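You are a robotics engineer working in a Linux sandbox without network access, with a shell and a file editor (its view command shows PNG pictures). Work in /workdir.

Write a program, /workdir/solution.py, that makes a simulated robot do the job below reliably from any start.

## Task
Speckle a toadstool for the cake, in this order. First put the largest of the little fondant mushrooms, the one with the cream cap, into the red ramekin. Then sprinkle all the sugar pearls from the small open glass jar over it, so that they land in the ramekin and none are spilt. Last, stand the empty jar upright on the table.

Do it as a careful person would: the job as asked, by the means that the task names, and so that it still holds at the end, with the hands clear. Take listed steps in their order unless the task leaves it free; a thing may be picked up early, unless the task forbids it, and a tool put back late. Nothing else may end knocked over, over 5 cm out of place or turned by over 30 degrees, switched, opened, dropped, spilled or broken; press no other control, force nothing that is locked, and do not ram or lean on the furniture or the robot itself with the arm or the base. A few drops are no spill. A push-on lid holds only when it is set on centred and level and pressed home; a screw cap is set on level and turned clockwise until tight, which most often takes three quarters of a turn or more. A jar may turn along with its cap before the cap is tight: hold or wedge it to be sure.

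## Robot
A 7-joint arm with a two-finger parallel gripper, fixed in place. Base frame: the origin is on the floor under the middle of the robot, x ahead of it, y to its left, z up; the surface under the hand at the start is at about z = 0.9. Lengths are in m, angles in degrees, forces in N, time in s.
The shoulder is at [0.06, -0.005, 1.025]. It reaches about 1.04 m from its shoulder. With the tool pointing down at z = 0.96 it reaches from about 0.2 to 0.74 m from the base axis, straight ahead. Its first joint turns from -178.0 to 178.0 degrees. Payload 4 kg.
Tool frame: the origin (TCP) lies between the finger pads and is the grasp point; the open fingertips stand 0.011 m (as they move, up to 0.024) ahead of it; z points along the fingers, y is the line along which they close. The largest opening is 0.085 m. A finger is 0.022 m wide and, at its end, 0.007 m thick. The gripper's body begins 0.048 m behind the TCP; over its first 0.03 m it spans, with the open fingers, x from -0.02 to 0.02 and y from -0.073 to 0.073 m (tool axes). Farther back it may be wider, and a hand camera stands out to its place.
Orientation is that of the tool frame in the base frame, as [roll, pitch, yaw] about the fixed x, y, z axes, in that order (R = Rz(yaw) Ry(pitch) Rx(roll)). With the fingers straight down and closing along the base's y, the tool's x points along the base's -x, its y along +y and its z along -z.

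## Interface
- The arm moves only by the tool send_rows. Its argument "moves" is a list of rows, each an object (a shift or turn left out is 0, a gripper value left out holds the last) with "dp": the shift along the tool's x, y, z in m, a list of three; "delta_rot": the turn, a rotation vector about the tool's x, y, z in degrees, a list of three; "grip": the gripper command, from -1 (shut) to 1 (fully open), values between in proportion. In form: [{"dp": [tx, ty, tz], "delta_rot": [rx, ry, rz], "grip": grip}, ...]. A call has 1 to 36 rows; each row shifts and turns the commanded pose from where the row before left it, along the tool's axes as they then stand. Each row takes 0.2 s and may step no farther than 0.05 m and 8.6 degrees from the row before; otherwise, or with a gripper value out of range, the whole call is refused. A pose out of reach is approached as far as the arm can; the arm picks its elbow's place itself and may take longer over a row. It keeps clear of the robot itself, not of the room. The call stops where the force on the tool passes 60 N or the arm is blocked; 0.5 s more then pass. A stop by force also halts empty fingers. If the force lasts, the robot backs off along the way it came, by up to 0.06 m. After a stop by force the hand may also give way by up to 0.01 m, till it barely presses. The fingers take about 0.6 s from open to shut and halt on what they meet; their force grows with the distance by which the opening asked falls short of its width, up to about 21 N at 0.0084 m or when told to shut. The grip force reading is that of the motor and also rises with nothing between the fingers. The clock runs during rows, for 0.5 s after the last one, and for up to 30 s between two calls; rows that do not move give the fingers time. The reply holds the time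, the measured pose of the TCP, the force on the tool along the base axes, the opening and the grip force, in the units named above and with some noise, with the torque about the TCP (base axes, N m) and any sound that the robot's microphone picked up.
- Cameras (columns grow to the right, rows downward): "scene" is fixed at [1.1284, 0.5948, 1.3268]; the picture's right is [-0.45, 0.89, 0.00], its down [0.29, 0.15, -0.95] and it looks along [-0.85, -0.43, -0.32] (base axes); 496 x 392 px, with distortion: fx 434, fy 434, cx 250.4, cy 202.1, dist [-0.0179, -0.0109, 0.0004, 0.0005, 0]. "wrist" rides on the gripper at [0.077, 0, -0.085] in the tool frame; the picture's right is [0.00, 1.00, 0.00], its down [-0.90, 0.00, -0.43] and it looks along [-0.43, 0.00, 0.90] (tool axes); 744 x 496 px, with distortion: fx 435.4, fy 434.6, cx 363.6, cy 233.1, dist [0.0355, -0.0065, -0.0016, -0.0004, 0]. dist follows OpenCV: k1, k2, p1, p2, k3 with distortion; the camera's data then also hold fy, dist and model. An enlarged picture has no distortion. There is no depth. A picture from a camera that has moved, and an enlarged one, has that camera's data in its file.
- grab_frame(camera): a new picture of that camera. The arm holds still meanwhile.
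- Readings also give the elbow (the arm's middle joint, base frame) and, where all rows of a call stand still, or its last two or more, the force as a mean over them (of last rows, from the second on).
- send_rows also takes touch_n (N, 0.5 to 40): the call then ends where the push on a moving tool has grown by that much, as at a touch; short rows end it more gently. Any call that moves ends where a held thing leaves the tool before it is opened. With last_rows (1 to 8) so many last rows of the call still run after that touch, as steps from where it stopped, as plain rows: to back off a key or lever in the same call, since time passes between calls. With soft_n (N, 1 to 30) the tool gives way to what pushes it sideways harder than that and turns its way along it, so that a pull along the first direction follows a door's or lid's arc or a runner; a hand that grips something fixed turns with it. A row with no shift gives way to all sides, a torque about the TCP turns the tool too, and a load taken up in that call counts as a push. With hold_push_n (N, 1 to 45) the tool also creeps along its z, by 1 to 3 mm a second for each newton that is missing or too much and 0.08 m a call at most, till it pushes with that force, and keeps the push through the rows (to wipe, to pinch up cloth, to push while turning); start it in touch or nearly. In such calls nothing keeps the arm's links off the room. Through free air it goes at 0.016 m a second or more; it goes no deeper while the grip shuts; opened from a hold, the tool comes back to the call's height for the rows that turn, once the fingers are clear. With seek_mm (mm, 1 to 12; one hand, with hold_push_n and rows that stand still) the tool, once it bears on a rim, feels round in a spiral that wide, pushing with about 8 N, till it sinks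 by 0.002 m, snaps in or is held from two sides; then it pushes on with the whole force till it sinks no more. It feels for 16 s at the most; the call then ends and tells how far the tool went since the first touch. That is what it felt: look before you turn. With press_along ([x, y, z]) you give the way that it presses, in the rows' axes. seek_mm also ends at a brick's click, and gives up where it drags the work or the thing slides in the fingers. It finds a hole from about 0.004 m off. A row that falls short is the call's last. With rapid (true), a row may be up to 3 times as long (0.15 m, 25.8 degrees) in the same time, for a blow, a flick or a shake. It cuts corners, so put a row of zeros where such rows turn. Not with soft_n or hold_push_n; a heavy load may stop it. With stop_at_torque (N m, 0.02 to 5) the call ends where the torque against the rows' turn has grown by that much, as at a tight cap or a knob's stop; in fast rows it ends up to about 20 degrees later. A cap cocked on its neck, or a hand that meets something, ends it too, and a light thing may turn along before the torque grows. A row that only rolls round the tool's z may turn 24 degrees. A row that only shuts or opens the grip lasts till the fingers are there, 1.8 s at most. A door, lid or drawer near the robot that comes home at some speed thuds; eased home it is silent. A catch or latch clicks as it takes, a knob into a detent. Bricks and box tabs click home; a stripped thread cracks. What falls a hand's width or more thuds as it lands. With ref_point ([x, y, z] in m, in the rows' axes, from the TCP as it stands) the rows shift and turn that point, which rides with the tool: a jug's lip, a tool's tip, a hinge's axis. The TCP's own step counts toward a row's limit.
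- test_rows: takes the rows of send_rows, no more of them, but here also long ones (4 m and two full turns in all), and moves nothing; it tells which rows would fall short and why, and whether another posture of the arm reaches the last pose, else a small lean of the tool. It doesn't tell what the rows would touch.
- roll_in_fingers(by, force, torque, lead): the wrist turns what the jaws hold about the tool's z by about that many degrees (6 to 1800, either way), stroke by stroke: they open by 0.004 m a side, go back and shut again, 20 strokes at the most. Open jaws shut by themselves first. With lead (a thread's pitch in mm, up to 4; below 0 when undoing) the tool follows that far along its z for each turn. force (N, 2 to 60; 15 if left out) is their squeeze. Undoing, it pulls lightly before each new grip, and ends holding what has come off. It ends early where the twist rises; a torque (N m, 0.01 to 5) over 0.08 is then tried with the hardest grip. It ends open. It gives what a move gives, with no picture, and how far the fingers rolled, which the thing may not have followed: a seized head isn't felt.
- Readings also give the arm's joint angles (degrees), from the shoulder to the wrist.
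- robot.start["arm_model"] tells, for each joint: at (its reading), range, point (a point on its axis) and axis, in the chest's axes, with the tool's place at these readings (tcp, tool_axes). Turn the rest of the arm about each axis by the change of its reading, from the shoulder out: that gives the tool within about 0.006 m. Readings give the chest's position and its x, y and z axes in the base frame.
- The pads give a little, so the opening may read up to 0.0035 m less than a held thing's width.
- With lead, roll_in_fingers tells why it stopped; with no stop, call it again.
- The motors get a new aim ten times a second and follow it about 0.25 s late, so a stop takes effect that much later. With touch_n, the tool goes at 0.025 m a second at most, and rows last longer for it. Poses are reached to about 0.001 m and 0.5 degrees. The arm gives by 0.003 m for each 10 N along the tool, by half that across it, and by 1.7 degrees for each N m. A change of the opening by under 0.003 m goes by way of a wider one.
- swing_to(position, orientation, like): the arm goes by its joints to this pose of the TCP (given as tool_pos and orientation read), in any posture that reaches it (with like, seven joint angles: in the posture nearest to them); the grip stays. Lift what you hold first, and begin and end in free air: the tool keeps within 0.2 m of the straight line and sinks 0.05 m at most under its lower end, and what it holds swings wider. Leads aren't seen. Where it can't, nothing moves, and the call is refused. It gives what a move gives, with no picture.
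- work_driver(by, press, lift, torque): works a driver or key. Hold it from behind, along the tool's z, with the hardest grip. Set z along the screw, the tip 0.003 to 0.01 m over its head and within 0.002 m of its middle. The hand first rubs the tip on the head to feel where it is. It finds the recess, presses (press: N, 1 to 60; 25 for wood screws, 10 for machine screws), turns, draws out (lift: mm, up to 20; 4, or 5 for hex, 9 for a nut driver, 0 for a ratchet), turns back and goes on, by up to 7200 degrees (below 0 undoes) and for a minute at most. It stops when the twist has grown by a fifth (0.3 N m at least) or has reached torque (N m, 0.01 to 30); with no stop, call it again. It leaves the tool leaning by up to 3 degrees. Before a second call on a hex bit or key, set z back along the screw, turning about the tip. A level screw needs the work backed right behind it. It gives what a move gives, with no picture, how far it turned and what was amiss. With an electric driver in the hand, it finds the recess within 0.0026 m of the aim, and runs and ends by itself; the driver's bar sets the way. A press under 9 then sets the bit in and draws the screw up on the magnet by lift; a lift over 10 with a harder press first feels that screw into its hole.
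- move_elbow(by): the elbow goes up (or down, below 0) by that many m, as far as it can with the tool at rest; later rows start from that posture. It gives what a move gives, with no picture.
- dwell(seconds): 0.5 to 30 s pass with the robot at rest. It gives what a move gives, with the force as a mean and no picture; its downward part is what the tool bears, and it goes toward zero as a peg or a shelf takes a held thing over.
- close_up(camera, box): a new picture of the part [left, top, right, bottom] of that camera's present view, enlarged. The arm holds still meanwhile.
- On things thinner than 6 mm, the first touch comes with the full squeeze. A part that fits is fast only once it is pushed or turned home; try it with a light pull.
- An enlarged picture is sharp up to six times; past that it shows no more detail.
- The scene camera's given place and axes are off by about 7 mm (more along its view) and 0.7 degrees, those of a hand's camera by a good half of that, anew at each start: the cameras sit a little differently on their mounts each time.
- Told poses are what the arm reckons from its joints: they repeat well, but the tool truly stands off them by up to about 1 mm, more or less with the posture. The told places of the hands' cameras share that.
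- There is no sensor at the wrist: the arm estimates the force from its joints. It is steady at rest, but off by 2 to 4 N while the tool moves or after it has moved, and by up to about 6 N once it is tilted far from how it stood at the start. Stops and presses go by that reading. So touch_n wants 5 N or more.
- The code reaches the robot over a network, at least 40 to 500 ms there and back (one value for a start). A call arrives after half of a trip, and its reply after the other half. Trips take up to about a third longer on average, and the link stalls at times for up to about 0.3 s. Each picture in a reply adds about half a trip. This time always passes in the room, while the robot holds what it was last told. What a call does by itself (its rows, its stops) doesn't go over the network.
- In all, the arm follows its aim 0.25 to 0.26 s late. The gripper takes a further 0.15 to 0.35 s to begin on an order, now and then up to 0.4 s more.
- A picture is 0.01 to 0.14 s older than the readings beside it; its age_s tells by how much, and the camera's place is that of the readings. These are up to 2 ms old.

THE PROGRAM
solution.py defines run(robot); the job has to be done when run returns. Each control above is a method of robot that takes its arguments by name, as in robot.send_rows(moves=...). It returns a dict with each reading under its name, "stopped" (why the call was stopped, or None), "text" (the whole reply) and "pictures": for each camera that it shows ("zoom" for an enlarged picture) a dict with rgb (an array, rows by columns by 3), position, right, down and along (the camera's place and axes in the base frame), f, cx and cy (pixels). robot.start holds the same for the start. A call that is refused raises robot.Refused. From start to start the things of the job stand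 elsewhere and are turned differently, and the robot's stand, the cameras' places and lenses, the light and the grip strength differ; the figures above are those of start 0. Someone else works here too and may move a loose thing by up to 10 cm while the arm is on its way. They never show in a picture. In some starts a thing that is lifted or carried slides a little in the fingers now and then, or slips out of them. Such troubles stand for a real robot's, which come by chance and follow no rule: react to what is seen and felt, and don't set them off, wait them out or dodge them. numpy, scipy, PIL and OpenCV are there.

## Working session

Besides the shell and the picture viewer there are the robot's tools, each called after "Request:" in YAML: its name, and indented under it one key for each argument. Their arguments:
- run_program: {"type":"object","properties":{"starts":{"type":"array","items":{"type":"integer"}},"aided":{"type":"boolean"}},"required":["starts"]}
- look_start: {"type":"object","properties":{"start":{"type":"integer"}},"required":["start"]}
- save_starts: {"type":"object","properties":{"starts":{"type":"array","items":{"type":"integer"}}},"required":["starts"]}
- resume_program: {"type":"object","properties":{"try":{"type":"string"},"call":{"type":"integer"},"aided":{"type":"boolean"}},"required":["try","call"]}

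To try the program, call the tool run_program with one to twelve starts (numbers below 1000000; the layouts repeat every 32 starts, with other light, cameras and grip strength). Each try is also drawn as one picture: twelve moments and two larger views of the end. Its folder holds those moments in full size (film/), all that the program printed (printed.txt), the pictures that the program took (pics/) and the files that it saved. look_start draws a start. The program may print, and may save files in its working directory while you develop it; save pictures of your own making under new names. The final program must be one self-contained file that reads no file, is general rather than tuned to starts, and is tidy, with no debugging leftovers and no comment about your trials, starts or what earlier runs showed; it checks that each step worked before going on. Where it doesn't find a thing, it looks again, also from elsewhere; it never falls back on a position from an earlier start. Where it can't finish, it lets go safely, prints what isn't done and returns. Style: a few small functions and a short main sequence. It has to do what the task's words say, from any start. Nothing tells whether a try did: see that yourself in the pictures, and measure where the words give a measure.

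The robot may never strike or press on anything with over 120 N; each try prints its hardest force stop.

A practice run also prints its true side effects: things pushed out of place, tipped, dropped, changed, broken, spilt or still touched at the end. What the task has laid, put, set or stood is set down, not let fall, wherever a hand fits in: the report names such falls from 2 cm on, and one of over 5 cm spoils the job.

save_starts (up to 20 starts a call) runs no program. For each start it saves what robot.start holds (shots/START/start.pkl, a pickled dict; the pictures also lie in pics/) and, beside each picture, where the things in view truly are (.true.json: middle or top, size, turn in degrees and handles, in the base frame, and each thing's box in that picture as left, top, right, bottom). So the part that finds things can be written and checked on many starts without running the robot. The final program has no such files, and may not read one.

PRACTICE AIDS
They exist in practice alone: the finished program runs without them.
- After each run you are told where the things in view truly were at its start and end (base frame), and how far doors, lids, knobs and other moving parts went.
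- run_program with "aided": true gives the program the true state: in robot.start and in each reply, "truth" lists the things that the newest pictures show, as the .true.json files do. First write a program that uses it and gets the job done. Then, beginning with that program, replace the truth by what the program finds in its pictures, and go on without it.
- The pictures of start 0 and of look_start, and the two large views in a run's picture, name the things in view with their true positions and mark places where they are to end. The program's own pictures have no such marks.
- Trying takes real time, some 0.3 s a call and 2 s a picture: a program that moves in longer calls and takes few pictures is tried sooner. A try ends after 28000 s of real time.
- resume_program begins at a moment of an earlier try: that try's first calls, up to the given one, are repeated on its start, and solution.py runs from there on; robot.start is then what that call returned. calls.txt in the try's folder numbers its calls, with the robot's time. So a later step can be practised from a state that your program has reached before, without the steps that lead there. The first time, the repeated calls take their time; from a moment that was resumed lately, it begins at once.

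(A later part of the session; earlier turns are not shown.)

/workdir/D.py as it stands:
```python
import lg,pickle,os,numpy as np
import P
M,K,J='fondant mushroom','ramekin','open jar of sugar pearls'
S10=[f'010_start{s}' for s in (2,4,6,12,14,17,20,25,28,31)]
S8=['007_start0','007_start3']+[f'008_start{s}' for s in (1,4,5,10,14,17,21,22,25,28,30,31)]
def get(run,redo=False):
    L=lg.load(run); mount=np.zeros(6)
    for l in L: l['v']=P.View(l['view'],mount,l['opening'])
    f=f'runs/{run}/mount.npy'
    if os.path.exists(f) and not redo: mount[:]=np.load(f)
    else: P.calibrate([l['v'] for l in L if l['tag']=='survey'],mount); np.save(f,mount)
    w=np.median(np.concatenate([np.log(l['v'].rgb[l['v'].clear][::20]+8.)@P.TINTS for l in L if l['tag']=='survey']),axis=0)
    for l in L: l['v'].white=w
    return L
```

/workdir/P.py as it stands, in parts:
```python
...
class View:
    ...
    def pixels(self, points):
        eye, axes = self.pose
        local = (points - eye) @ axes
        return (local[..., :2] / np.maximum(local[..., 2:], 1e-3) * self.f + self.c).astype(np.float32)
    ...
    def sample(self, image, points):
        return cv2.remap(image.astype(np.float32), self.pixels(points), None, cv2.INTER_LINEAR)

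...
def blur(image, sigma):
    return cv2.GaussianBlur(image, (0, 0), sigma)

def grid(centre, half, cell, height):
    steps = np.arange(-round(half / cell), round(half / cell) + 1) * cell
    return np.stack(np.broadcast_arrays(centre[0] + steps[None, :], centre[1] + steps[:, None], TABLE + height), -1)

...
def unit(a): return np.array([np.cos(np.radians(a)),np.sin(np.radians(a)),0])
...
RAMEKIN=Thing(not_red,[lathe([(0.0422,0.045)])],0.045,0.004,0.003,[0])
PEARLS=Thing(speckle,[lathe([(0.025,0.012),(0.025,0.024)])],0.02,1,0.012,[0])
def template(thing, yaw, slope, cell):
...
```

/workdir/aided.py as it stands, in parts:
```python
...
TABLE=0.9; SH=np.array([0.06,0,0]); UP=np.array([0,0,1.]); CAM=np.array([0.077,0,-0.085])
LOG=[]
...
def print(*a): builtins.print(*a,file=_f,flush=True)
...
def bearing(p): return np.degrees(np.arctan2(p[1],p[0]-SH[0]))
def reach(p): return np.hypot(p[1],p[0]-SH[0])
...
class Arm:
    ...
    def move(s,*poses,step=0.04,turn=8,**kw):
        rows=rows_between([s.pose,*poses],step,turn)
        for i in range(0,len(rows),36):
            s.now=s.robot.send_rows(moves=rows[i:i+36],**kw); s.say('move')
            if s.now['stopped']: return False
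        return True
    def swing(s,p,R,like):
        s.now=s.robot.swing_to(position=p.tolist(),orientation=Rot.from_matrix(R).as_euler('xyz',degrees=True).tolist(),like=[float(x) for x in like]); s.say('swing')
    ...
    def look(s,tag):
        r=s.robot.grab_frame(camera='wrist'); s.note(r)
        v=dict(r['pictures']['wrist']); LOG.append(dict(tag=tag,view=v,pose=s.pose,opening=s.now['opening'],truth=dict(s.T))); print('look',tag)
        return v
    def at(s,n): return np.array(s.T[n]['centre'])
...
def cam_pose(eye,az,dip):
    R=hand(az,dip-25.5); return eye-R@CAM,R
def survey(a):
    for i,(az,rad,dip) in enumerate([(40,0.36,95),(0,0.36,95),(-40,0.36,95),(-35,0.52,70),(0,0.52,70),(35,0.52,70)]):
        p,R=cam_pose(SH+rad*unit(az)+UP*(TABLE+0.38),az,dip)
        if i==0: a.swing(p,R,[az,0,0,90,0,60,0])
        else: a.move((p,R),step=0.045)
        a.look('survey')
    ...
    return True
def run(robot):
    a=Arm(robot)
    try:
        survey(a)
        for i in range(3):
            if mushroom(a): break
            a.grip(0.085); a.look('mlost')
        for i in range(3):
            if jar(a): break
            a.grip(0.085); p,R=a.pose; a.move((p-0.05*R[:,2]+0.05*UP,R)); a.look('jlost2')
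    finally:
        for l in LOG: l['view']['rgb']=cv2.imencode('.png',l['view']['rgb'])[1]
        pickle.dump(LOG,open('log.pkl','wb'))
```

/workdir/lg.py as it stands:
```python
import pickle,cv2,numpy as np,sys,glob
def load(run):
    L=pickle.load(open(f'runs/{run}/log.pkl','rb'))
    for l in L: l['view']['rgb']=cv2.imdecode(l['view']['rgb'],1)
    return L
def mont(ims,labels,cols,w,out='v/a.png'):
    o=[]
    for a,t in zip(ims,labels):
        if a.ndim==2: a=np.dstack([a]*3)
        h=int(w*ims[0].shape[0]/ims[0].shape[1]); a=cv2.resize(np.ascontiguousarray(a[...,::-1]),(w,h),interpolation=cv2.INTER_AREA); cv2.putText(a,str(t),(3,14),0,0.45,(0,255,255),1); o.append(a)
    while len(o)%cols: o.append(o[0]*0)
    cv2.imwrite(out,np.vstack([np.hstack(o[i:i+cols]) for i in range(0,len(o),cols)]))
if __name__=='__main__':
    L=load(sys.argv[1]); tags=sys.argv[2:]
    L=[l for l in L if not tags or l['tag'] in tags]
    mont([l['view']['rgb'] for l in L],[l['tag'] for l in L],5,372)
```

View /workdir/v/a.png

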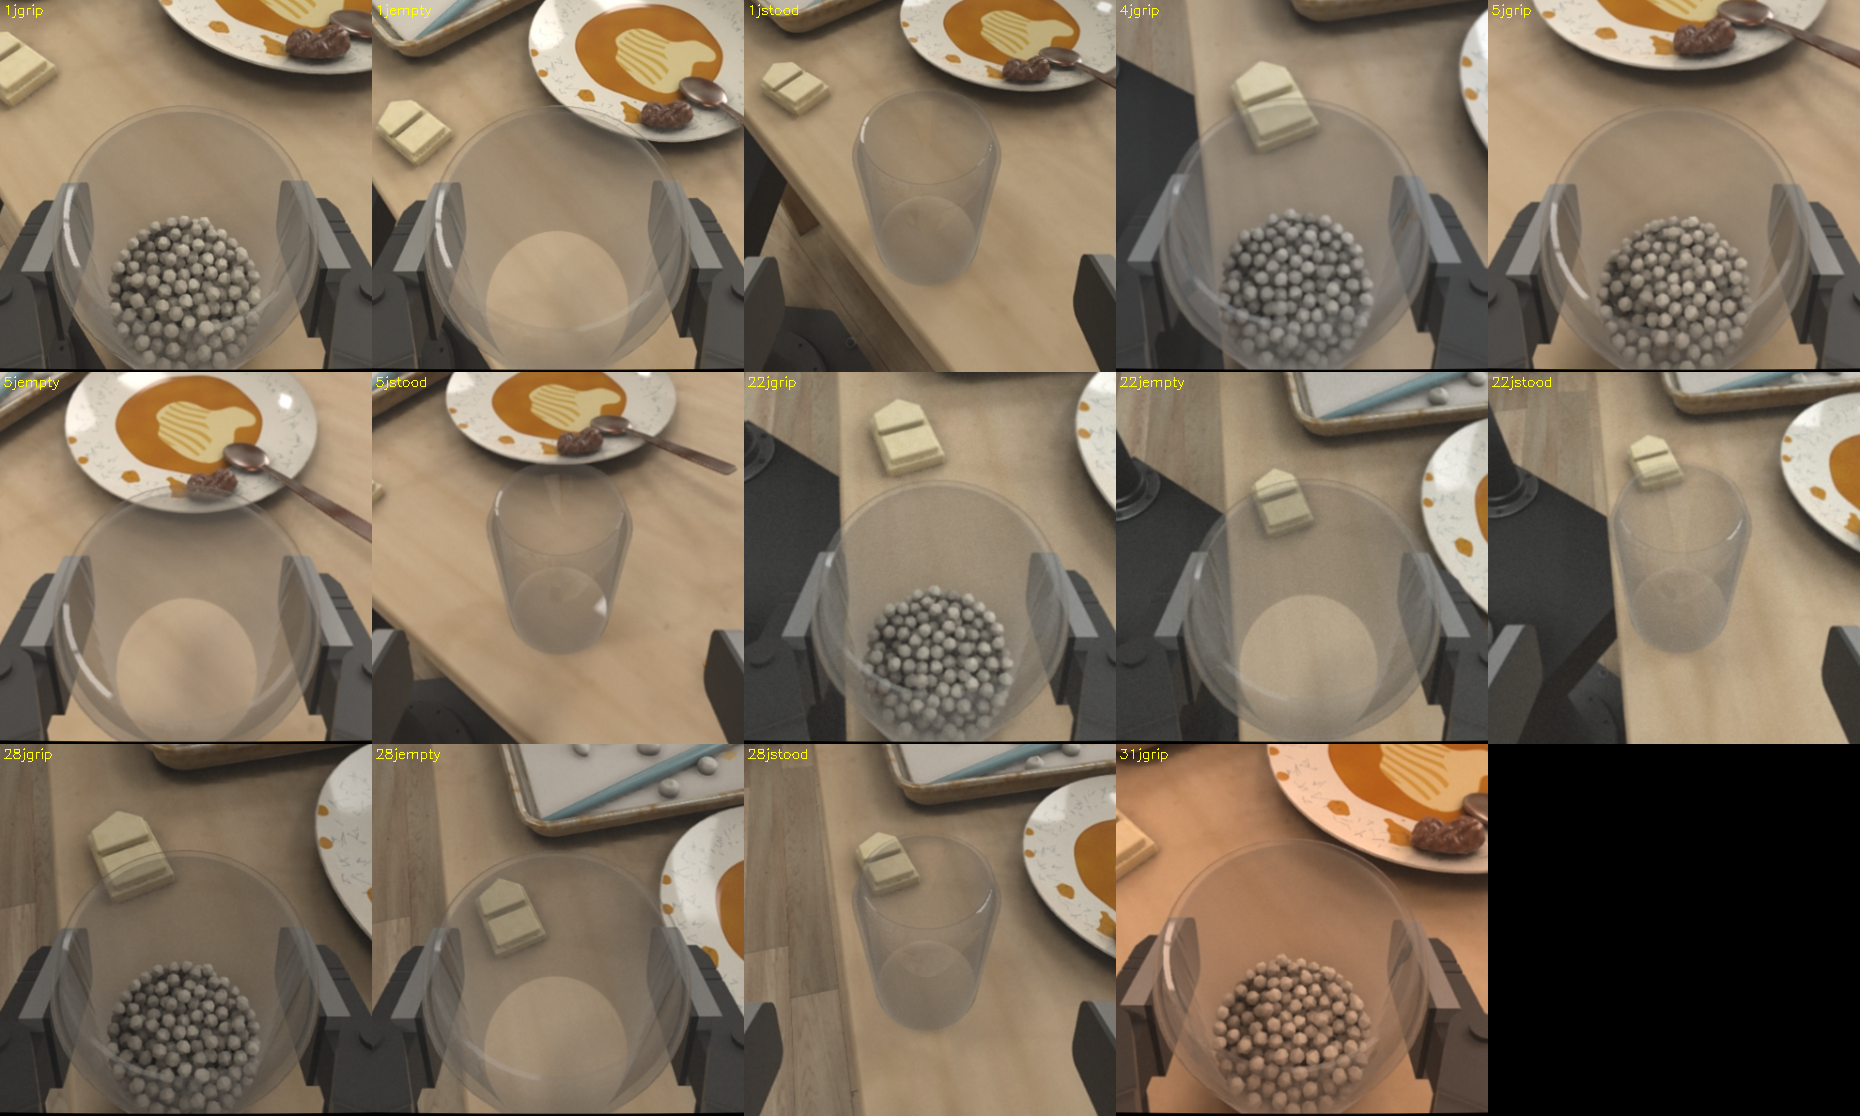

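```bash
cd /workdir && sed -i 's/(0.025,0.012),(0.025,0.024)\])\],0.02,/(0.025,0.005),(0.025,0.022)])],0.016,/' P.py && cat >> P.py <<'E'
def rim(view, centres, radius=0.0248, sg=1.2, eps=0.004, full=False):
    gy, gx = np.gradient(blur(np.log(view.rgb.mean(axis=2) + 8), sg))
    edge = (gx + 1j * gy) ** 2 / (gx ** 2 + gy ** 2 + eps ** 2)
    points = centres[:, None] + np.array([radius * unit(a) for a in range(0, 360, 2)])
    along = np.gradient(view.pixels(points) @ [1, 1j], axis=1)
    edges = view.sample(blur(edge.real, 2), points) + 1j * view.sample(blur(edge.imag, 2), points)
    scores = -np.real(edges * np.exp(-2j * np.angle(along))).mean(axis=1)
    if full: return scores
    return scores.max(), centres[scores.argmax()]
E
cat > t11.py <<'E'
from D import *; from P import *; import time,sys
data=[]
for run in S8:
    L=get(run)
    for tag in('jgrip','jheld','jempty','jdown','jstood','jar2'):
        l=[l for l in L if l['tag']==tag]
        if l: data.append((run,tag,l[0]))
def cands(l,tag):
    c=np.array(l['truth'][J]['centre'])+0.0425*UP; h=l['pose'][1][:,2]*[1,1,0]; h/=np.linalg.norm(h); s=np.cross(UP,h)
    if tag in('jstood','jar2'): d=np.array([(a,b,0) for a in np.arange(-15,15.1,.5) for b in np.arange(-15,15.1,.5)])
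    else: d=np.array([(a,b,z) for a in np.arange(-14,14.1,1) for b in np.arange(-3,3.1,1) for z in np.arange(-35,8.1,1)])
    return c+d@np.array([h,s,UP])/1000,d
for rad in(0.0235,0.0245,0.0255):
    E=[]
    for run,tag,l in data[::3]+data[4::9]:
        C,d=cands(l,tag); s=rim(l['v'],C,rad,full=True); E.append([s.max(),*d[s.argmax()]])
    print(rad,np.round(np.median(E,0),2),np.round(np.std(E,0),2))
last=None
for run,tag,l in data:
    C,d=cands(l,tag); s=rim(l['v'],C,0.0245,full=True); far=np.linalg.norm(d-d[s.argmax()],axis=1)>7
    if run!=last: print('\n'+run[9:].ljust(2),end='')
    last=run; print(f"|{tag[1:4]} {s.max():.2f}/{s[far].max():.2f}",*d[s.argmax()].astype(int),end='')
E
python3 t11.py
```

```text
0.0235 [ 0.54 -3.    0.    3.  ] [0.08 4.4  1.45 3.25]
0.0245 [ 0.55 -2.   -1.    0.  ] [0.08 4.31 1.5  3.04]
0.0255 [ 0.55 -4.5  -0.5   0.  ] [0.09 4.2  1.73 2.58]

0 |gri 0.60/0.60 -2 0 2|hel 0.53/0.53 -8 -1 8|emp 0.61/0.60 1 -1 0|dow 0.65/0.63 1 -1 -1|sto 0.63/0.42 0 -1 0|ar2 0.58/0.33 0 0 0
3 |gri 0.58/0.57 -2 -1 -1|hel 0.55/0.50 -7 0 4|emp 0.57/0.47 -5 0 3|dow 0.59/0.59 -1 0 -2|sto 0.49/0.36 -1 0 0|ar2 0.49/0.30 -2 -1 0
1 |gri 0.66/0.59 -8 1 8|hel 0.55/0.50 -8 1 6|emp 0.60/0.58 -8 1 6|dow 0.65/0.64 -3 0 2|sto 0.51/0.39 0 0 0|ar2 0.48/0.36 1 0 0
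4 |gri 0.62/0.52 -8 -1 8|ar2 0.48/0.38 0 -3 0
5 |gri 0.64/0.61 -6 1 5|hel 0.53/0.45 -6 1 5|emp 0.63/0.53 -3 1 0|dow 0.71/0.52 -3 0 2|sto 0.47/0.38 1 0 0|ar2 0.43/0.41 2 0 0
10|gri 0.58/0.55 1 -1 2|hel 0.56/0.55 1 -1 1|emp 0.65/0.61 0 -2 1|dow 0.61/0.56 0 -2 2|sto 0.55/0.30 3 -2 0|ar2 0.54/0.32 3 -3 0
14|gri 0.65/0.58 -7 -2 4|hel 0.62/0.58 -6 -2 5|emp 0.26/0.24 -5 3 -28|dow 0.23/0.22 -4 3 -33|sto 0.34/0.31 12 -4 0|ar2 0.54/0.43 -1 -1 0
17|gri 0.61/0.61 -8 -1 7|hel 0.57/0.51 -8 -1 7|emp 0.55/0.54 -2 -1 3|dow 0.65/0.64 -2 -2 1|sto 0.52/0.38 -5 0 0|ar2 0.46/0.36 -5 0 0
21|gri 0.60/0.58 -7 -1 3|hel 0.58/0.53 -8 -1 5|emp 0.58/0.56 -8 -1 5|dow 0.64/0.61 -3 0 -2|sto 0.51/0.30 -2 0 0|ar2 0.53/0.31 -3 -1 0
22|gri 0.59/0.52 -8 0 7|hel 0.56/0.47 -9 0 7|emp 0.57/0.47 -7 -1 5|dow 0.62/0.61 -5 -1 2|sto 0.44/0.36 -2 -2 0|ar2 0.49/0.33 -2 -2 0
25|gri 0.61/0.59 -1 -2 -1|hel 0.60/0.55 -2 -1 0|emp 0.66/0.61 -2 -1 -1|dow 0.66/0.61 -2 -1 -2|sto 0.55/0.44 -2 -2 0|ar2 0.54/0.39 -2 -2 0
28|gri 0.59/0.54 -6 2 5|hel 0.55/0.54 -1 3 0|emp 0.57/0.53 -3 2 1|dow 0.57/0.53 -5 1 4|sto 0.47/0.39 -1 1 0|ar2 0.44/0.35 -2 1 0
30|gri 0.54/0.52 -6 0 6|hel 0.60/0.46 -8 0 5|emp 0.59/0.56 -8 0 5|dow 0.60/0.59 -1 -1 -1|sto 0.38/0.27 0 -1 0|ar2 0.37/0.27 0 -1 0
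31|gri 0.55/0.54 -7 2 7|hel 0.50/0.47 -8 2 8|ar2 0.44/0.33 1 2 0
```

```bash
cd /workdir && cat >> P.py <<'E'
def relief(views, centre, half=0.33, cell=0.002, full=False):
    levels = np.arange(0, 0.062, 0.003)
    greys = [blur(np.log(v.rgb.mean(axis=2) + 8), 1) for v in views]
    agreement = []
    for level in levels:
        points = grid(centre, half, cell, level)
        seen = np.array([v.sample(v.clear, points) for v in views]) > 0.9
        detail = [v.sample(g, points) for v, g in zip(views, greys)]
        detail = np.array([d - blur(d, 2.5) for d in detail]) * seen
        count = seen.sum(axis=0)
        own = (detail ** 2).sum(axis=0)
        shared = (detail.sum(axis=0) ** 2 - own) / np.maximum(count - 1, 1)
        agreement.append(blur(shared, 2) / (blur(own, 2) + NZ ** 2 * np.maximum(count, 3)) * (count >= 3))
    agreement = np.array(agreement)
    best = agreement.max(axis=0)
    height = levels[agreement.argmax(axis=0)] * (best > 0.6) * (best > agreement[0] + 0.2)
    if full: return height, best, count
    return height
NZ=0.01
E
cat > t12.py <<'E'
from D import *; from P import *; import time,sys
ims=[];lab=[]
for run in [S10[i] for i in (1,2,9)]:
    L=get(run); V=[l['v'] for l in L]; T=L[-1]['truth']; c=(np.array(T[J]['centre'])+T[K]['centre'])/2
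    t=time.time(); h,b,n=relief(V,c,0.3,full=True); print(time.time()-t)
    g=grid(c,0.3,0.002,0.01); S=[v.sample(v.clear,g)[...,None] for v in V]; im=(sum(s*v.sample(v.rgb,g) for s,v in zip(S,V))/np.maximum(sum(S),1)).astype('u1')
    col=cv2.applyColorMap(np.uint8(h/0.06*255),cv2.COLORMAP_JET)[...,::-1]
    o=np.where(h[...,None]>0,col,im//np.where(n>=3,1,3)[...,None].astype('u1'))
    ims.append(o); lab.append(run)
lg.mont(ims,lab,3,602)
E
python3 t12.py
```

```text
1.7615115642547607
1.7112009525299072
1.6280062198638916
```

View /workdir/v/a.png

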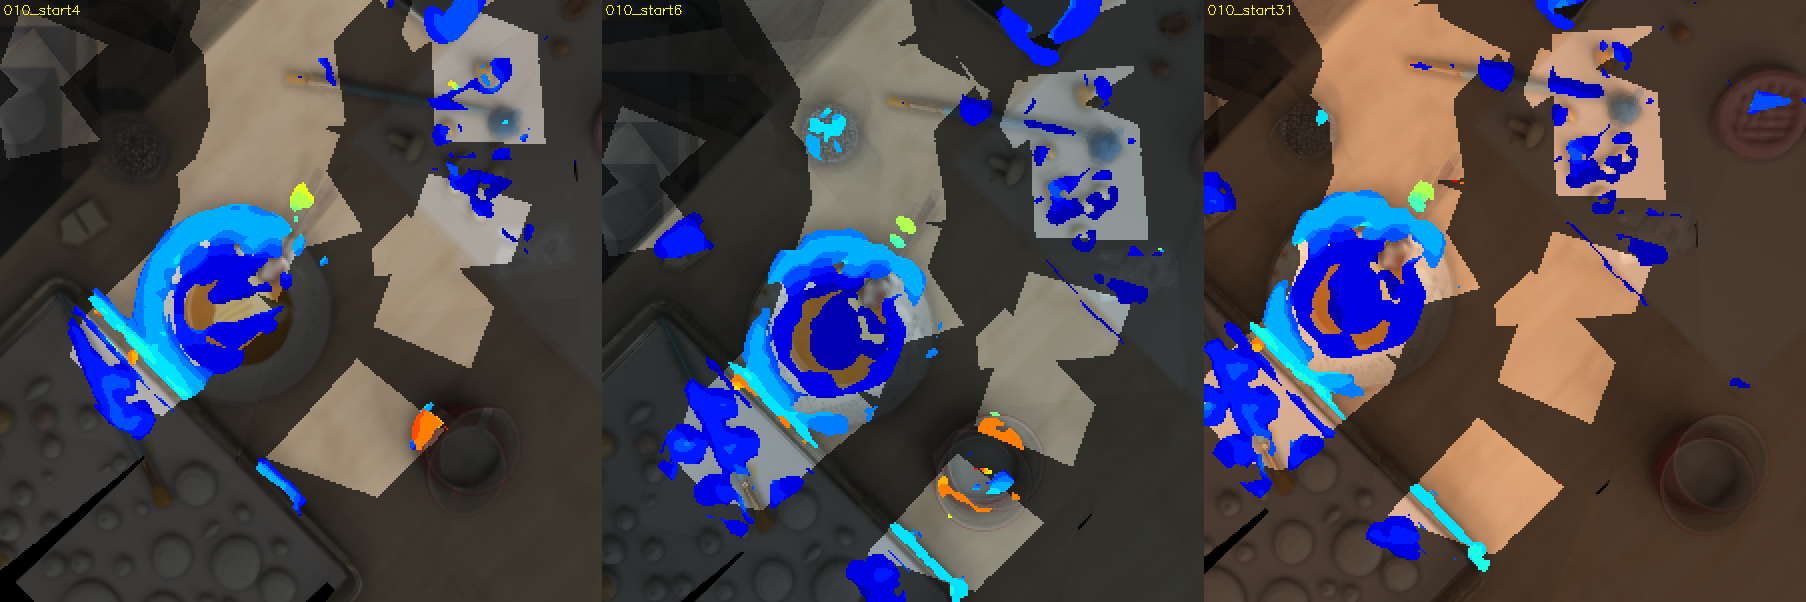

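```bash
cd /workdir && python3 - <<'E'
s=open('/workdir/aided.py').read()
s=s[:s.index('def survey(a)')]+'''
def run(robot):
    a=Arm(robot); first=True
    try:
        for rad,dip,azs in((0.25,97,(45,0,-45)),(0.43,90,(-33,-7,19,45)),(0.61,78,(42,18,-6,-30))):
            for az in azs:
                p,R=cam_pose(SH+rad*unit(az)+UP*(TABLE+0.38),az,dip)
                if first: a.swing(p,R,[az,0,0,90,0,60,0]); first=False
                else: a.move((p,R),step=0.045)
                a.look('survey')
        j,k=a.at(J)*[1,1,0],a.at(K)*[1,1,0]; d=(j-k)/np.linalg.norm(j-k); side=np.cross(UP,d)
        for i,q in enumerate(np.linspace(k-0.05*d,j,10)):
            q=q+0.1*side*(-1)**i; az=bearing(q); r=np.clip(reach(q)-0.04,0.24,0.64)
            p,R=cam_pose(SH+r*unit(az)+UP*(TABLE+0.36),az,np.interp(reach(q),[0.2,0.3,0.65,0.85],[105,95,95,72]))
            a.move((p,R),step=0.045); a.look('scan')
    finally:
        for l in LOG: l['view']['rgb']=cv2.imencode('.png',l['view']['rgb'])[1]
        pickle.dump(LOG,open('log.pkl','wb'))
'''
open('/workdir/solution.py','w').write(s)
E
```

```text
(no output)
```

Request:
run_program:
  starts: [2,4,20,28,31,11]
  aided: true

```text
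start 2: the program ran to its end; ended at 60 s after 42 calls; force stops 0; side effects: none; picture: runs/011_start2/film.png
truly, at the start (base frame, m): fondant mushroom middle [0.506, 0.027, 0.913], turned -150.0 degrees; ramekin middle [0.628, 0.313, 0.923], turned 17.0 degrees; open jar of sugar pearls middle [0.315, -0.007, 0.942], turned 150.0 degrees; work table top [0.509, 0.396, 0.9], turned 135.0 degrees; chocolatey teaspoon middle [0.395, 0.115, 0.924], turned 119.0 degrees; ganache lump middle [0.347, 0.125, 0.921], turned -173.0 degrees; paint plate middle [0.341, 0.194, 0.91], turned 135.0 degrees; white chocolate button middle [0.556, 0.071, 0.904], turned 135.0 degrees; fondant mushroom middle [0.56, 0.047, 0.908], turned -39.0 degrees; white chocolate button middle [0.581, 0.096, 0.904], turned 135.0 degrees; white chocolate button middle [0.571, 0.068, 0.904], turned 135.0 degrees; white chocolate button middle [0.588, 0.066, 0.904], turned 135.0 degrees; fondant mushroom middle [0.545, 0.014, 0.907], turned 155.0 degrees; fine paintbrush middle [0.49, -0.022, 0.904], turned -170.0 degrees; blue plunger middle [0.607, 0.007, 0.931], slid to -0.0 (shut 0.0, open 0.005); white chocolate button middle [0.602, 0.055, 0.904], turned 135.0 degrees
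truly, at the end (base frame, m): fondant mushroom middle [0.506, 0.027, 0.913], turned -150.0 degrees; ramekin middle [0.628, 0.313, 0.923], turned 17.0 degrees; open jar of sugar pearls middle [0.315, -0.007, 0.942], turned 150.0 degrees; work table top [0.509, 0.396, 0.9], turned 135.0 degrees; white chocolate chunk middle [0.181, 0.109, 0.906], turned 147.0 degrees; ganache lump middle [0.347, 0.125, 0.921], turned -173.0 degrees; chocolatey teaspoon middle [0.395, 0.115, 0.924], turned 119.0 degrees; paint plate middle [0.341, 0.194, 0.91], turned 135.0 degrees; unpainted meringue drop middle [0.224, 0.263, 0.91], turned 131.0 degrees; wide paintbrush middle [0.214, 0.283, 0.909], turned 63.0 degrees; meringue stem middle [0.138, 0.276, 0.909], turned 141.0 degrees; unpainted meringue drop middle [0.241, 0.305, 0.909], turned 146.0 degrees; unpainted meringue drop middle [0.19, 0.304, 0.912], turned 143.0 degrees; pink painted meringue drop middle [0.146, 0.304, 0.912], turned 131.0 degrees; fine paintbrush middle [0.49, -0.022, 0.904], turned -170.0 degrees; yellow painted meringue drop middle [0.1, 0.305, 0.915], turned 138.0 degrees
truly, parts that move: blue plunger slides from 0 (shut) to 5 (open) mm: -0 at the start, -0 to -0 on the way, -0 at the end; phone side button slides from 0 (shut) to 1 (open) mm: -0 at the start, -0 to -0 on the way, -0 at the end

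start 4: the program ran to its end; ended at 58 s after 42 calls; force stops 0; side effects: none; picture: runs/011_start4/film.png
truly, at the start (base frame, m): fondant mushroom middle [0.542, 0.062, 0.913], turned -150.0 degrees; ramekin middle [0.6, 0.369, 0.923], turned 98.0 degrees; open jar of sugar pearls middle [0.276, 0.073, 0.942], turned -54.0 degrees; work table top [0.544, 0.431, 0.9], turned 135.0 degrees; phone side button middle [0.502, -0.103, 0.905], slid to -0.0 (shut 0.0, open 0.001); phone middle [0.546, -0.118, 0.905], turned 128.0 degrees; fine paintbrush middle [0.526, 0.014, 0.904], turned -170.0 degrees; ganache lump middle [0.382, 0.16, 0.921], turned -173.0 degrees; chocolatey teaspoon middle [0.431, 0.15, 0.924], turned 119.0 degrees; icing lump middle [0.624, -0.135, 0.906], turned 74.0 degrees; fondant mushroom middle [0.58, 0.049, 0.907], turned 155.0 degrees; fondant mushroom middle [0.628, -0.01, 0.91], turned -21.0 degrees; white chocolate chunk middle [0.216, 0.144, 0.906], turned 147.0 degrees; icing spatula middle [0.638, -0.181, 0.907], turned 74.0 degrees; blue plunger middle [0.642, 0.042, 0.931], slid to -0.0 (shut 0.0, open 0.005); fondant mushroom middle [0.595, 0.083, 0.908], turned -39.0 degrees
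truly, at the end (base frame, m): fondant mushroom middle [0.542, 0.062, 0.913], turned -150.0 degrees; ramekin middle [0.6, 0.369, 0.923], turned 98.0 degrees; open jar of sugar pearls middle [0.276, 0.073, 0.942], turned -54.0 degrees; work table top [0.544, 0.431, 0.9], turned 135.0 degrees; white chocolate chunk middle [0.216, 0.144, 0.906], turned 147.0 degrees; ganache lump middle [0.382, 0.16, 0.921], turned -173.0 degrees; meringue stem middle [0.173, 0.311, 0.909], turned 141.0 degrees; unpainted meringue drop middle [0.26, 0.298, 0.91], turned 131.0 degrees; pink painted meringue drop middle [0.182, 0.339, 0.912], turned 131.0 degrees; wide paintbrush middle [0.249, 0.318, 0.909], turned 63.0 degrees; paint plate middle [0.376, 0.23, 0.91], turned 135.0 degrees; unpainted meringue drop middle [0.225, 0.339, 0.912], turned 143.0 degrees; yellow painted meringue drop middle [0.135, 0.341, 0.915], turned 138.0 degrees; chocolatey teaspoon middle [0.431, 0.15, 0.924], turned 119.0 degrees; unpainted meringue drop middle [0.276, 0.34, 0.909], turned 146.0 degrees; unpainted meringue drop middle [0.189, 0.368, 0.91], turned 137.0 degrees
truly, parts that move: phone side button slides from 0 (shut) to 1 (open) mm: -0 at the start, -0 to -0 on the way, -0 at the end; blue plunger slides from 0 (shut) to 5 (open) mm: -0 at the start, -0 to -0 on the way, -0 at the end

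start 20: the program ran to its end; ended at 52 s after 42 calls; force stops 0; side effects: none; picture: runs/011_start20/film.png
truly, at the start (base frame, m): fondant mushroom middle [0.577, 0.027, 0.913], turned -150.0 degrees; ramekin middle [0.536, 0.341, 0.923], turned 17.0 degrees; open jar of sugar pearls middle [0.31, 0.04, 0.942], turned 38.0 degrees; work table top [0.58, 0.396, 0.9], turned 135.0 degrees; phone side button middle [0.537, -0.138, 0.905], slid to -0.0 (shut 0.0, open 0.001); phone middle [0.581, -0.154, 0.905], turned 128.0 degrees; fine paintbrush middle [0.561, -0.022, 0.904], turned -170.0 degrees; ganache lump middle [0.418, 0.125, 0.921], turned -173.0 degrees; white chocolate chunk middle [0.252, 0.109, 0.906], turned 147.0 degrees; chocolatey teaspoon middle [0.466, 0.115, 0.924], turned 119.0 degrees
truly, at the end (base frame, m): fondant mushroom middle [0.577, 0.027, 0.913], turned -150.0 degrees; ramekin middle [0.536, 0.341, 0.923], turned 17.0 degrees; open jar of sugar pearls middle [0.31, 0.04, 0.942], turned 38.0 degrees; work table top [0.58, 0.396, 0.9], turned 135.0 degrees; white chocolate chunk middle [0.252, 0.109, 0.906], turned 147.0 degrees; meringue stem middle [0.209, 0.276, 0.909], turned 141.0 degrees; unpainted meringue drop middle [0.295, 0.263, 0.91], turned 131.0 degrees; ganache lump middle [0.418, 0.125, 0.921], turned -173.0 degrees; pink painted meringue drop middle [0.217, 0.304, 0.912], turned 131.0 degrees; wide paintbrush middle [0.284, 0.283, 0.909], turned 63.0 degrees; yellow painted meringue drop middle [0.171, 0.305, 0.915], turned 138.0 degrees; unpainted meringue drop middle [0.261, 0.304, 0.912], turned 143.0 degrees; paint plate middle [0.412, 0.194, 0.91], turned 135.0 degrees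; chocolatey teaspoon middle [0.466, 0.115, 0.924], turned 119.0 degrees; unpainted meringue drop middle [0.311, 0.305, 0.909], turned 146.0 degrees; unpainted meringue drop middle [0.224, 0.333, 0.91], turned 137.0 degrees
truly, parts that move: phone side button slides from 0 (shut) to 1 (open) mm: -0 at the start, -0 to -0 on the way, -0 at the end; blue plunger slides from 0 (shut) to 5 (open) mm: -0 at the start, -0 to -0 on the way, -0 at the end

start 28: the program ran to its end; ended at 46 s after 42 calls; force stops 0; side effects: none; picture: runs/011_start28/film.png
truly, at the start (base frame, m): fondant mushroom middle [0.511, 0.273, 0.913], turned 75.0 degrees; ramekin middle [0.691, -0.146, 0.923], turned 152.0 degrees; open jar of sugar pearls middle [0.703, 0.438, 0.942], turned -91.0 degrees; work table top [0.77, 0.01, 0.9], turned 0.0 degrees; silicone leaf mould middle [0.332, 0.115, 0.908]; blue plunger middle [0.426, 0.216, 0.931], slid to -0.0 (shut 0.0, open 0.005); baking paper sheet middle [0.382, 0.12, 0.9], its own corners [[0.219, -0.07, 0.9], [0.545, -0.07, 0.904], [0.545, 0.31, 0.9], [0.219, 0.31, 0.9]], 100% lying open; grey fondant lump middle [0.271, 0.034, 0.914], turned 0.0 degrees; flower plunger mould middle [0.426, 0.216, 0.913], turned 0.0 degrees; fondant acorn middle [0.331, 0.229, 0.906], turned 0.0 degrees; cling film scrap middle [0.492, 0.106, 0.903], its own corners [[0.473, 0.065, 0.906], [0.537, 0.109, 0.901], [0.507, 0.146, 0.907], [0.447, 0.104, 0.907]], 92% lying open; white chocolate button middle [0.463, 0.185, 0.904], turned 0.0 degrees; white chocolate button middle [0.451, 0.202, 0.904], turned 0.0 degrees; white chocolate button middle [0.481, 0.188, 0.904], turned 0.0 degrees; fondant mushroom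 middle [0.399, 0.263, 0.91], turned -156.0 degrees; white chocolate button middle [0.507, 0.171, 0.904], turned 0.0 degrees
truly, at the end (base frame, m): fondant mushroom middle [0.511, 0.273, 0.913], turned 75.0 degrees; ramekin middle [0.691, -0.146, 0.923], turned 152.0 degrees; open jar of sugar pearls middle [0.703, 0.438, 0.942], turned -91.0 degrees; work table top [0.77, 0.01, 0.9], turned 0.0 degrees; chocolatey teaspoon middle [0.652, 0.289, 0.924], turned -16.0 degrees; ganache lump middle [0.693, 0.316, 0.921], turned 52.0 degrees; fine paintbrush middle [0.488, 0.319, 0.904], turned 55.0 degrees; paint plate middle [0.746, 0.271, 0.91], turned 0.0 degrees; fondant mushroom middle [0.487, 0.221, 0.908], turned -174.0 degrees; fondant mushroom middle [0.475, 0.255, 0.907], turned 20.0 degrees; white chocolate button middle [0.507, 0.207, 0.904], turned 0.0 degrees; white chocolate button middle [0.494, 0.198, 0.904], turned 0.0 degrees; blue plunger middle [0.426, 0.216, 0.931], slid to -0.0 (shut 0.0, open 0.005); white chocolate button middle [0.507, 0.171, 0.904], turned 0.0 degrees; white chocolate button middle [0.481, 0.188, 0.904], turned 0.0 degrees; white chocolate button middle [0.451, 0.202, 0.904], turned 0.0 degrees
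truly, parts that move: blue plunger slides from 0 (shut) to 5 (open) mm: -0 at the start, -0 to -0 on the way, -0 at the end; phone side button slides from 0 (shut) to 1 (open) mm: -0 at the start, -0 to -0 on the way, -0 at the end

start 31: the program ran to its end; ended at 60 s after 42 calls; force stops 0; side effects: none; picture: runs/011_start31/film.png
truly, at the start (base frame, m): fondant mushroom middle [0.542, -0.009, 0.913], turned -150.0 degrees; ramekin middle [0.713, 0.334, 0.923], turned 151.0 degrees; open jar of sugar pearls middle [0.325, -0.006, 0.942], turned 55.0 degrees; work table top [0.544, 0.361, 0.9], turned 135.0 degrees; ganache lump middle [0.382, 0.089, 0.921], turned -173.0 degrees; chocolatey teaspoon middle [0.431, 0.079, 0.924], turned 119.0 degrees; paint plate middle [0.376, 0.159, 0.91], turned 135.0 degrees; white chocolate chunk middle [0.216, 0.073, 0.906], turned 147.0 degrees; unpainted meringue drop middle [0.26, 0.228, 0.91], turned 131.0 degrees; wide paintbrush middle [0.249, 0.247, 0.909], turned 63.0 degrees; unpainted meringue drop middle [0.276, 0.269, 0.909], turned 146.0 degrees; unpainted meringue drop middle [0.225, 0.268, 0.912], turned 143.0 degrees; fine paintbrush middle [0.526, -0.057, 0.904], turned -170.0 degrees; meringue stem middle [0.173, 0.24, 0.909], turned 141.0 degrees; white chocolate button middle [0.591, 0.035, 0.904], turned 135.0 degrees; fondant mushroom middle [0.595, 0.012, 0.908], turned -39.0 degrees
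truly, at the end (base frame, m): fondant mushroom middle [0.542, -0.009, 0.913], turned -150.0 degrees; ramekin middle [0.713, 0.334, 0.923], turned 151.0 degrees; open jar of sugar pearls middle [0.325, -0.006, 0.942], turned 55.0 degrees; work table top [0.544, 0.361, 0.9], turned 135.0 degrees; white chocolate chunk middle [0.216, 0.073, 0.906], turned 147.0 degrees; ganache lump middle [0.382, 0.089, 0.921], turned -173.0 degrees; unpainted meringue drop middle [0.26, 0.228, 0.91], turned 131.0 degrees; paint plate middle [0.376, 0.159, 0.91], turned 135.0 degrees; chocolatey teaspoon middle [0.431, 0.079, 0.924], turned 119.0 degrees; meringue stem middle [0.173, 0.24, 0.909], turned 141.0 degrees; wide paintbrush middle [0.249, 0.247, 0.909], turned 63.0 degrees; unpainted meringue drop middle [0.225, 0.268, 0.912], turned 143.0 degrees; pink painted meringue drop middle [0.182, 0.269, 0.912], turned 131.0 degrees; unpainted meringue drop middle [0.276, 0.269, 0.909], turned 146.0 degrees; yellow painted meringue drop middle [0.135, 0.27, 0.915], turned 138.0 degrees; unpainted meringue drop middle [0.189, 0.297, 0.91], turned 137.0 degrees
truly, parts that move: blue plunger slides from 0 (shut) to 5 (open) mm: -0 at the start, -0 to -0 on the way, -0 at the end; phone side button slides from 0 (shut) to 1 (open) mm: -0 at the start, -0 to -0 on the way, -0 at the end

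start 11: the program ran to its end; ended at 63 s after 42 calls; force stops 0; side effects: none; picture: runs/011_start11/film.png
truly, at the start (base frame, m): fondant mushroom middle [0.506, -0.044, 0.913], turned -150.0 degrees; ramekin middle [0.543, 0.264, 0.923], turned 145.0 degrees; open jar of sugar pearls middle [0.246, -0.031, 0.942], turned 9.0 degrees; work table top [0.509, 0.325, 0.9], turned 135.0 degrees; unpainted meringue drop middle [0.222, 0.278, 0.909], turned 147.0 degrees; unpainted meringue mushroom cap middle [0.297, 0.299, 0.91], turned 137.0 degrees; unpainted meringue drop middle [0.241, 0.234, 0.909], turned 146.0 degrees; unpainted meringue drop middle [0.243, 0.323, 0.908], turned 129.0 degrees; meringue stem middle [0.206, 0.285, 0.906], turned 139.0 degrees; wide paintbrush middle [0.214, 0.212, 0.909], turned 63.0 degrees; unpainted meringue drop middle [0.209, 0.333, 0.912], turned 123.0 degrees; unpainted meringue drop middle [0.19, 0.233, 0.912], turned 143.0 degrees; unpainted meringue mushroom cap middle [0.273, 0.372, 0.91], turned 125.0 degrees; unpainted meringue drop middle [0.224, 0.192, 0.91], turned 131.0 degrees; meringue stem middle [0.312, 0.346, 0.908], turned 137.0 degrees; unpainted meringue drop middle [0.153, 0.262, 0.91], turned 137.0 degrees
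truly, at the end (base frame, m): fondant mushroom middle [0.506, -0.044, 0.913], turned -150.0 degrees; ramekin middle [0.543, 0.264, 0.923], turned 145.0 degrees; open jar of sugar pearls middle [0.246, -0.031, 0.942], turned 9.0 degrees; white chocolate chunk middle [0.181, 0.038, 0.906], turned 147.0 degrees; ganache lump middle [0.347, 0.054, 0.921], turned -173.0 degrees; paint plate middle [0.341, 0.124, 0.91], turned 135.0 degrees; unpainted meringue drop middle [0.224, 0.192, 0.91], turned 131.0 degrees; chocolatey teaspoon middle [0.395, 0.044, 0.924], turned 119.0 degrees; wide paintbrush middle [0.214, 0.212, 0.909], turned 63.0 degrees; meringue stem middle [0.138, 0.205, 0.909], turned 141.0 degrees; unpainted meringue drop middle [0.241, 0.234, 0.909], turned 146.0 degrees; unpainted meringue drop middle [0.19, 0.233, 0.912], turned 143.0 degrees; pink painted meringue drop middle [0.146, 0.233, 0.912], turned 131.0 degrees; yellow painted meringue drop middle [0.1, 0.234, 0.915], turned 138.0 degrees; unpainted meringue drop middle [0.153, 0.262, 0.91], turned 137.0 degrees; unpainted meringue drop middle [0.222, 0.278, 0.909], turned 147.0 degrees
truly, parts that move: phone side button slides from 0 (shut) to 1 (open) mm: -0 at the start, -0 to -0 on the way, -0 at the end; blue plunger slides from 0 (shut) to 5 (open) mm: -0 at the start, -0 to -0 on the way, -0 at the end
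```

```bash
cd /workdir && cat >> P.py <<'E'
def busy(view):
    shade = np.log(blur(np.float32(view.rgb), 1.3) + 8) @ np.float32([[.33,.33,.33],[1.5,0,-1.5]]).T
    spread = cv2.morphologyEx(shade, cv2.MORPH_GRADIENT, cv2.getStructuringElement(cv2.MORPH_ELLIPSE, (7, 7)))
    return spread.max(axis=2)
def hull(views, centre, half=0.33, cell=0.003, thr=0.1, frac=0.8):
    masks = [(busy(v) > thr) & v.clear for v in views]
    height = 0
    for level in np.arange(0, 0.056, 0.003):
        points = grid(centre, half, cell, level)
        count = sum(v.sample(v.clear, points) for v in views)
        votes = sum(v.sample(m, points) for v, m in zip(views, masks))
        height = np.where(votes >= frac * count, level, height)
    return height
E
cat >> D.py <<'E'
S11=[f'011_start{s}' for s in (2,4,20,28,31,11)]
E
cat > t12.py <<'E'
from D import *; from P import *; import time,sys
ims=[];lab=[];im2=[]
for run in [S11[i] for i in (0,1,3,4)]:
    L=get(run); V=[l['v'] for l in L if l['tag']=='scan']; T=L[-1]['truth']; c=(np.array(T[J]['centre'])+T[K]['centre'])/2
    g=grid(c,0.3,0.002,0.01); S=[v.sample(v.clear,g)[...,None] for v in V]; im=(sum(s*v.sample(v.rgb,g) for s,v in zip(S,V))/np.maximum(sum(S),1)).astype('u1')
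    h,b,n=relief(V,c,0.3,full=True)
    for h,dst in((h,ims),(hull(V,c,0.3,0.002),im2)):
        col=cv2.applyColorMap(np.uint8(h/0.06*255),cv2.COLORMAP_JET)[...,::-1]
        dst.append(np.where(h[...,None]>0,col,im//np.where(n>=3,1,3)[...,None].astype('u1')))
    lab.append(run)
lg.mont(ims+im2,lab*2,4,460)
E
python3 t12.py
```

```text
(no output)
```

View /workdir/v/a.png

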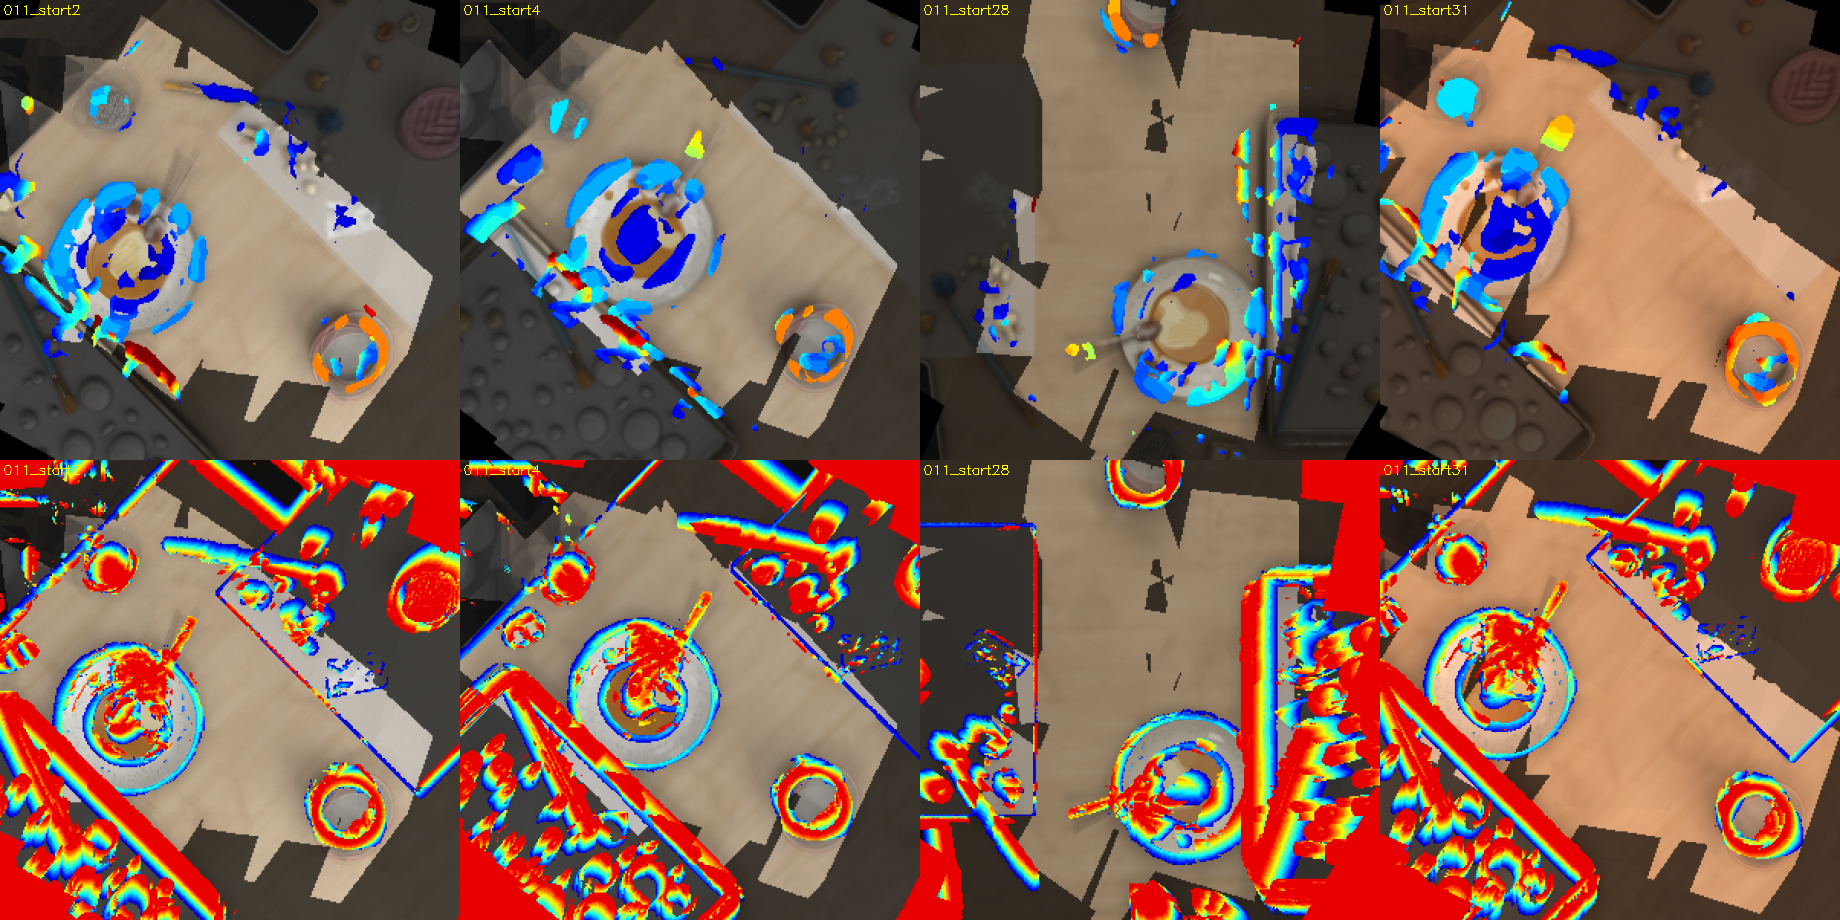

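```bash
cd /workdir && python3 - <<'E'
s=open('P.py').read()
s=s[:s.index('def relief')]+'''
from scipy import sparse
from scipy.sparse import csgraph
def busy(view):
    shade = np.log(blur(np.float32(view.rgb), 1.3) + 8) @ np.float32([[.33,.33,.33],[1.5,0,-1.5]]).T
    spread = cv2.morphologyEx(shade, cv2.MORPH_GRADIENT, cv2.getStructuringElement(cv2.MORPH_ELLIPSE, (7, 7)))
    return spread.max(axis=2)
def hull(views, points, thr=0.1, frac=0.75):
    masks = [(busy(v) > thr) & v.clear for v in views]
    height = 0
    for level in np.arange(0, 0.05, 0.003):
        count = sum(v.sample(v.clear, points + level * UP) for v in views)
        votes = sum(v.sample(m, points + level * UP) for v, m in zip(views, masks))
        height = np.where(votes >= frac * count, level, height)
    return height
def disc(radius, cell=0.003):
    n=2*round(radius/cell)+1
    return cv2.getStructuringElement(cv2.MORPH_ELLIPSE,(n,n))
def cheapest(cost, start, goal):
    index = np.arange(cost.size).reshape(cost.shape)
    links = [(index[:-1], index[1:], 1), (index[:, :-1], index[:, 1:], 1), (index[:-1, :-1], index[1:, 1:], 1.41), (index[:-1, 1:], index[1:, :-1], 1.41)]
    a, b, length = np.hstack([[a.ravel(), b.ravel(), np.full(a.size, l)] for a, b, l in links])
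    a, b = a.astype(int), b.astype(int)
    graph = sparse.csr_matrix((length * (cost.flat[a] + cost.flat[b]), (a, b)), (cost.size,) * 2)
    before = csgraph.dijkstra(graph, False, goal, return_predecessors=True)[1]
    path = [start]
    while path[-1] != goal:
        path.append(before[path[-1]])
    return path
'''
open('P.py','w').write(s)
E
cat > t12.py <<'E'
from D import *; from P import *; import time,sys
ims=[];lab=[]
def bearing(p): return np.degrees(np.arctan2(p[1],p[0]-0.06))
for run in S11:
    L=get(run); V=[l['v'] for l in L]; T=L[-1]['truth']; j,k=np.array(T[J]['centre']),np.array(T[K]['centre']); c=(j+k)/2
    g=grid(c,0.36,0.003,0); S=[v.sample(v.clear,g)[...,None] for v in V]; im=(sum(s*v.sample(v.rgb,g) for s,v in zip(S,V))/np.maximum(sum(S),1)).astype('u1')
    t=time.time(); h=hull(V,g); h[np.linalg.norm((g-j)[...,:2],axis=2)<0.055]=0
    h=cv2.medianBlur(np.float32(h),3)
    need=cv2.dilate(h,disc(0.039)); cost=1+(blur(need,2)/0.01)**2
    s=-1 if '28' in run else 1; goal=k-0.095*unit(bearing(k)+s*108)
    near=lambda p:np.linalg.norm((g-p)[...,:2],axis=2).argmin()
    path=cheapest(cost,near(j),near(goal)); print(run,round(time.time()-t,1),(need.flat[path[::6]]*1000).astype(int))
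    col=cv2.applyColorMap(np.uint8(h/0.06*255),cv2.COLORMAP_JET)[...,::-1]
    o=np.where(h[...,None]>0,col,im//np.where(sum(S)>=4,1,2).astype('u1')); o.reshape(-1,3)[path]=255
    ims.append(o); lab.append(run)
lg.mont(ims,lab,3,560)
E
python3 t12.py
```

```text
011_start2 1.7 [ 0  0  0  0  0  0  9 48 48 48 39  0  0  0  0  0  0  0  6 15  6  3  3  0
  0  0 36]
011_start4 1.7 [ 0  0  0  0  0  0  0  0  0 48 48 48 36  0  0  0  0  0  0  0  0  6 12  0]
011_start20 1.8 [ 0  0  0  0  0  0  0  0  0 48 48 48  0  0  0  0  0  0  0  0  0  0]
011_start28 1.7 [ 0  0  0  0  0  0  0 42 48 48 48 48  9  0  0  0  0  0  0  0  0  0  0  0
  0  0  0  0  0  0]
011_start31 1.7 [ 0  0  0  0  0  0  0 48 48 48  9  9  0  0  0  0  0  0  0  0  0  0  0  0
  0  0  0  0  0  0  0  0  0  0  0  0  0  0  0  0  0  0  0  0  0  0 24]
011_start11 1.8 [ 0  0  0  0  0  0  0  0 48 48 48 48  0  0  0  0  0  0  0  0  0]
```

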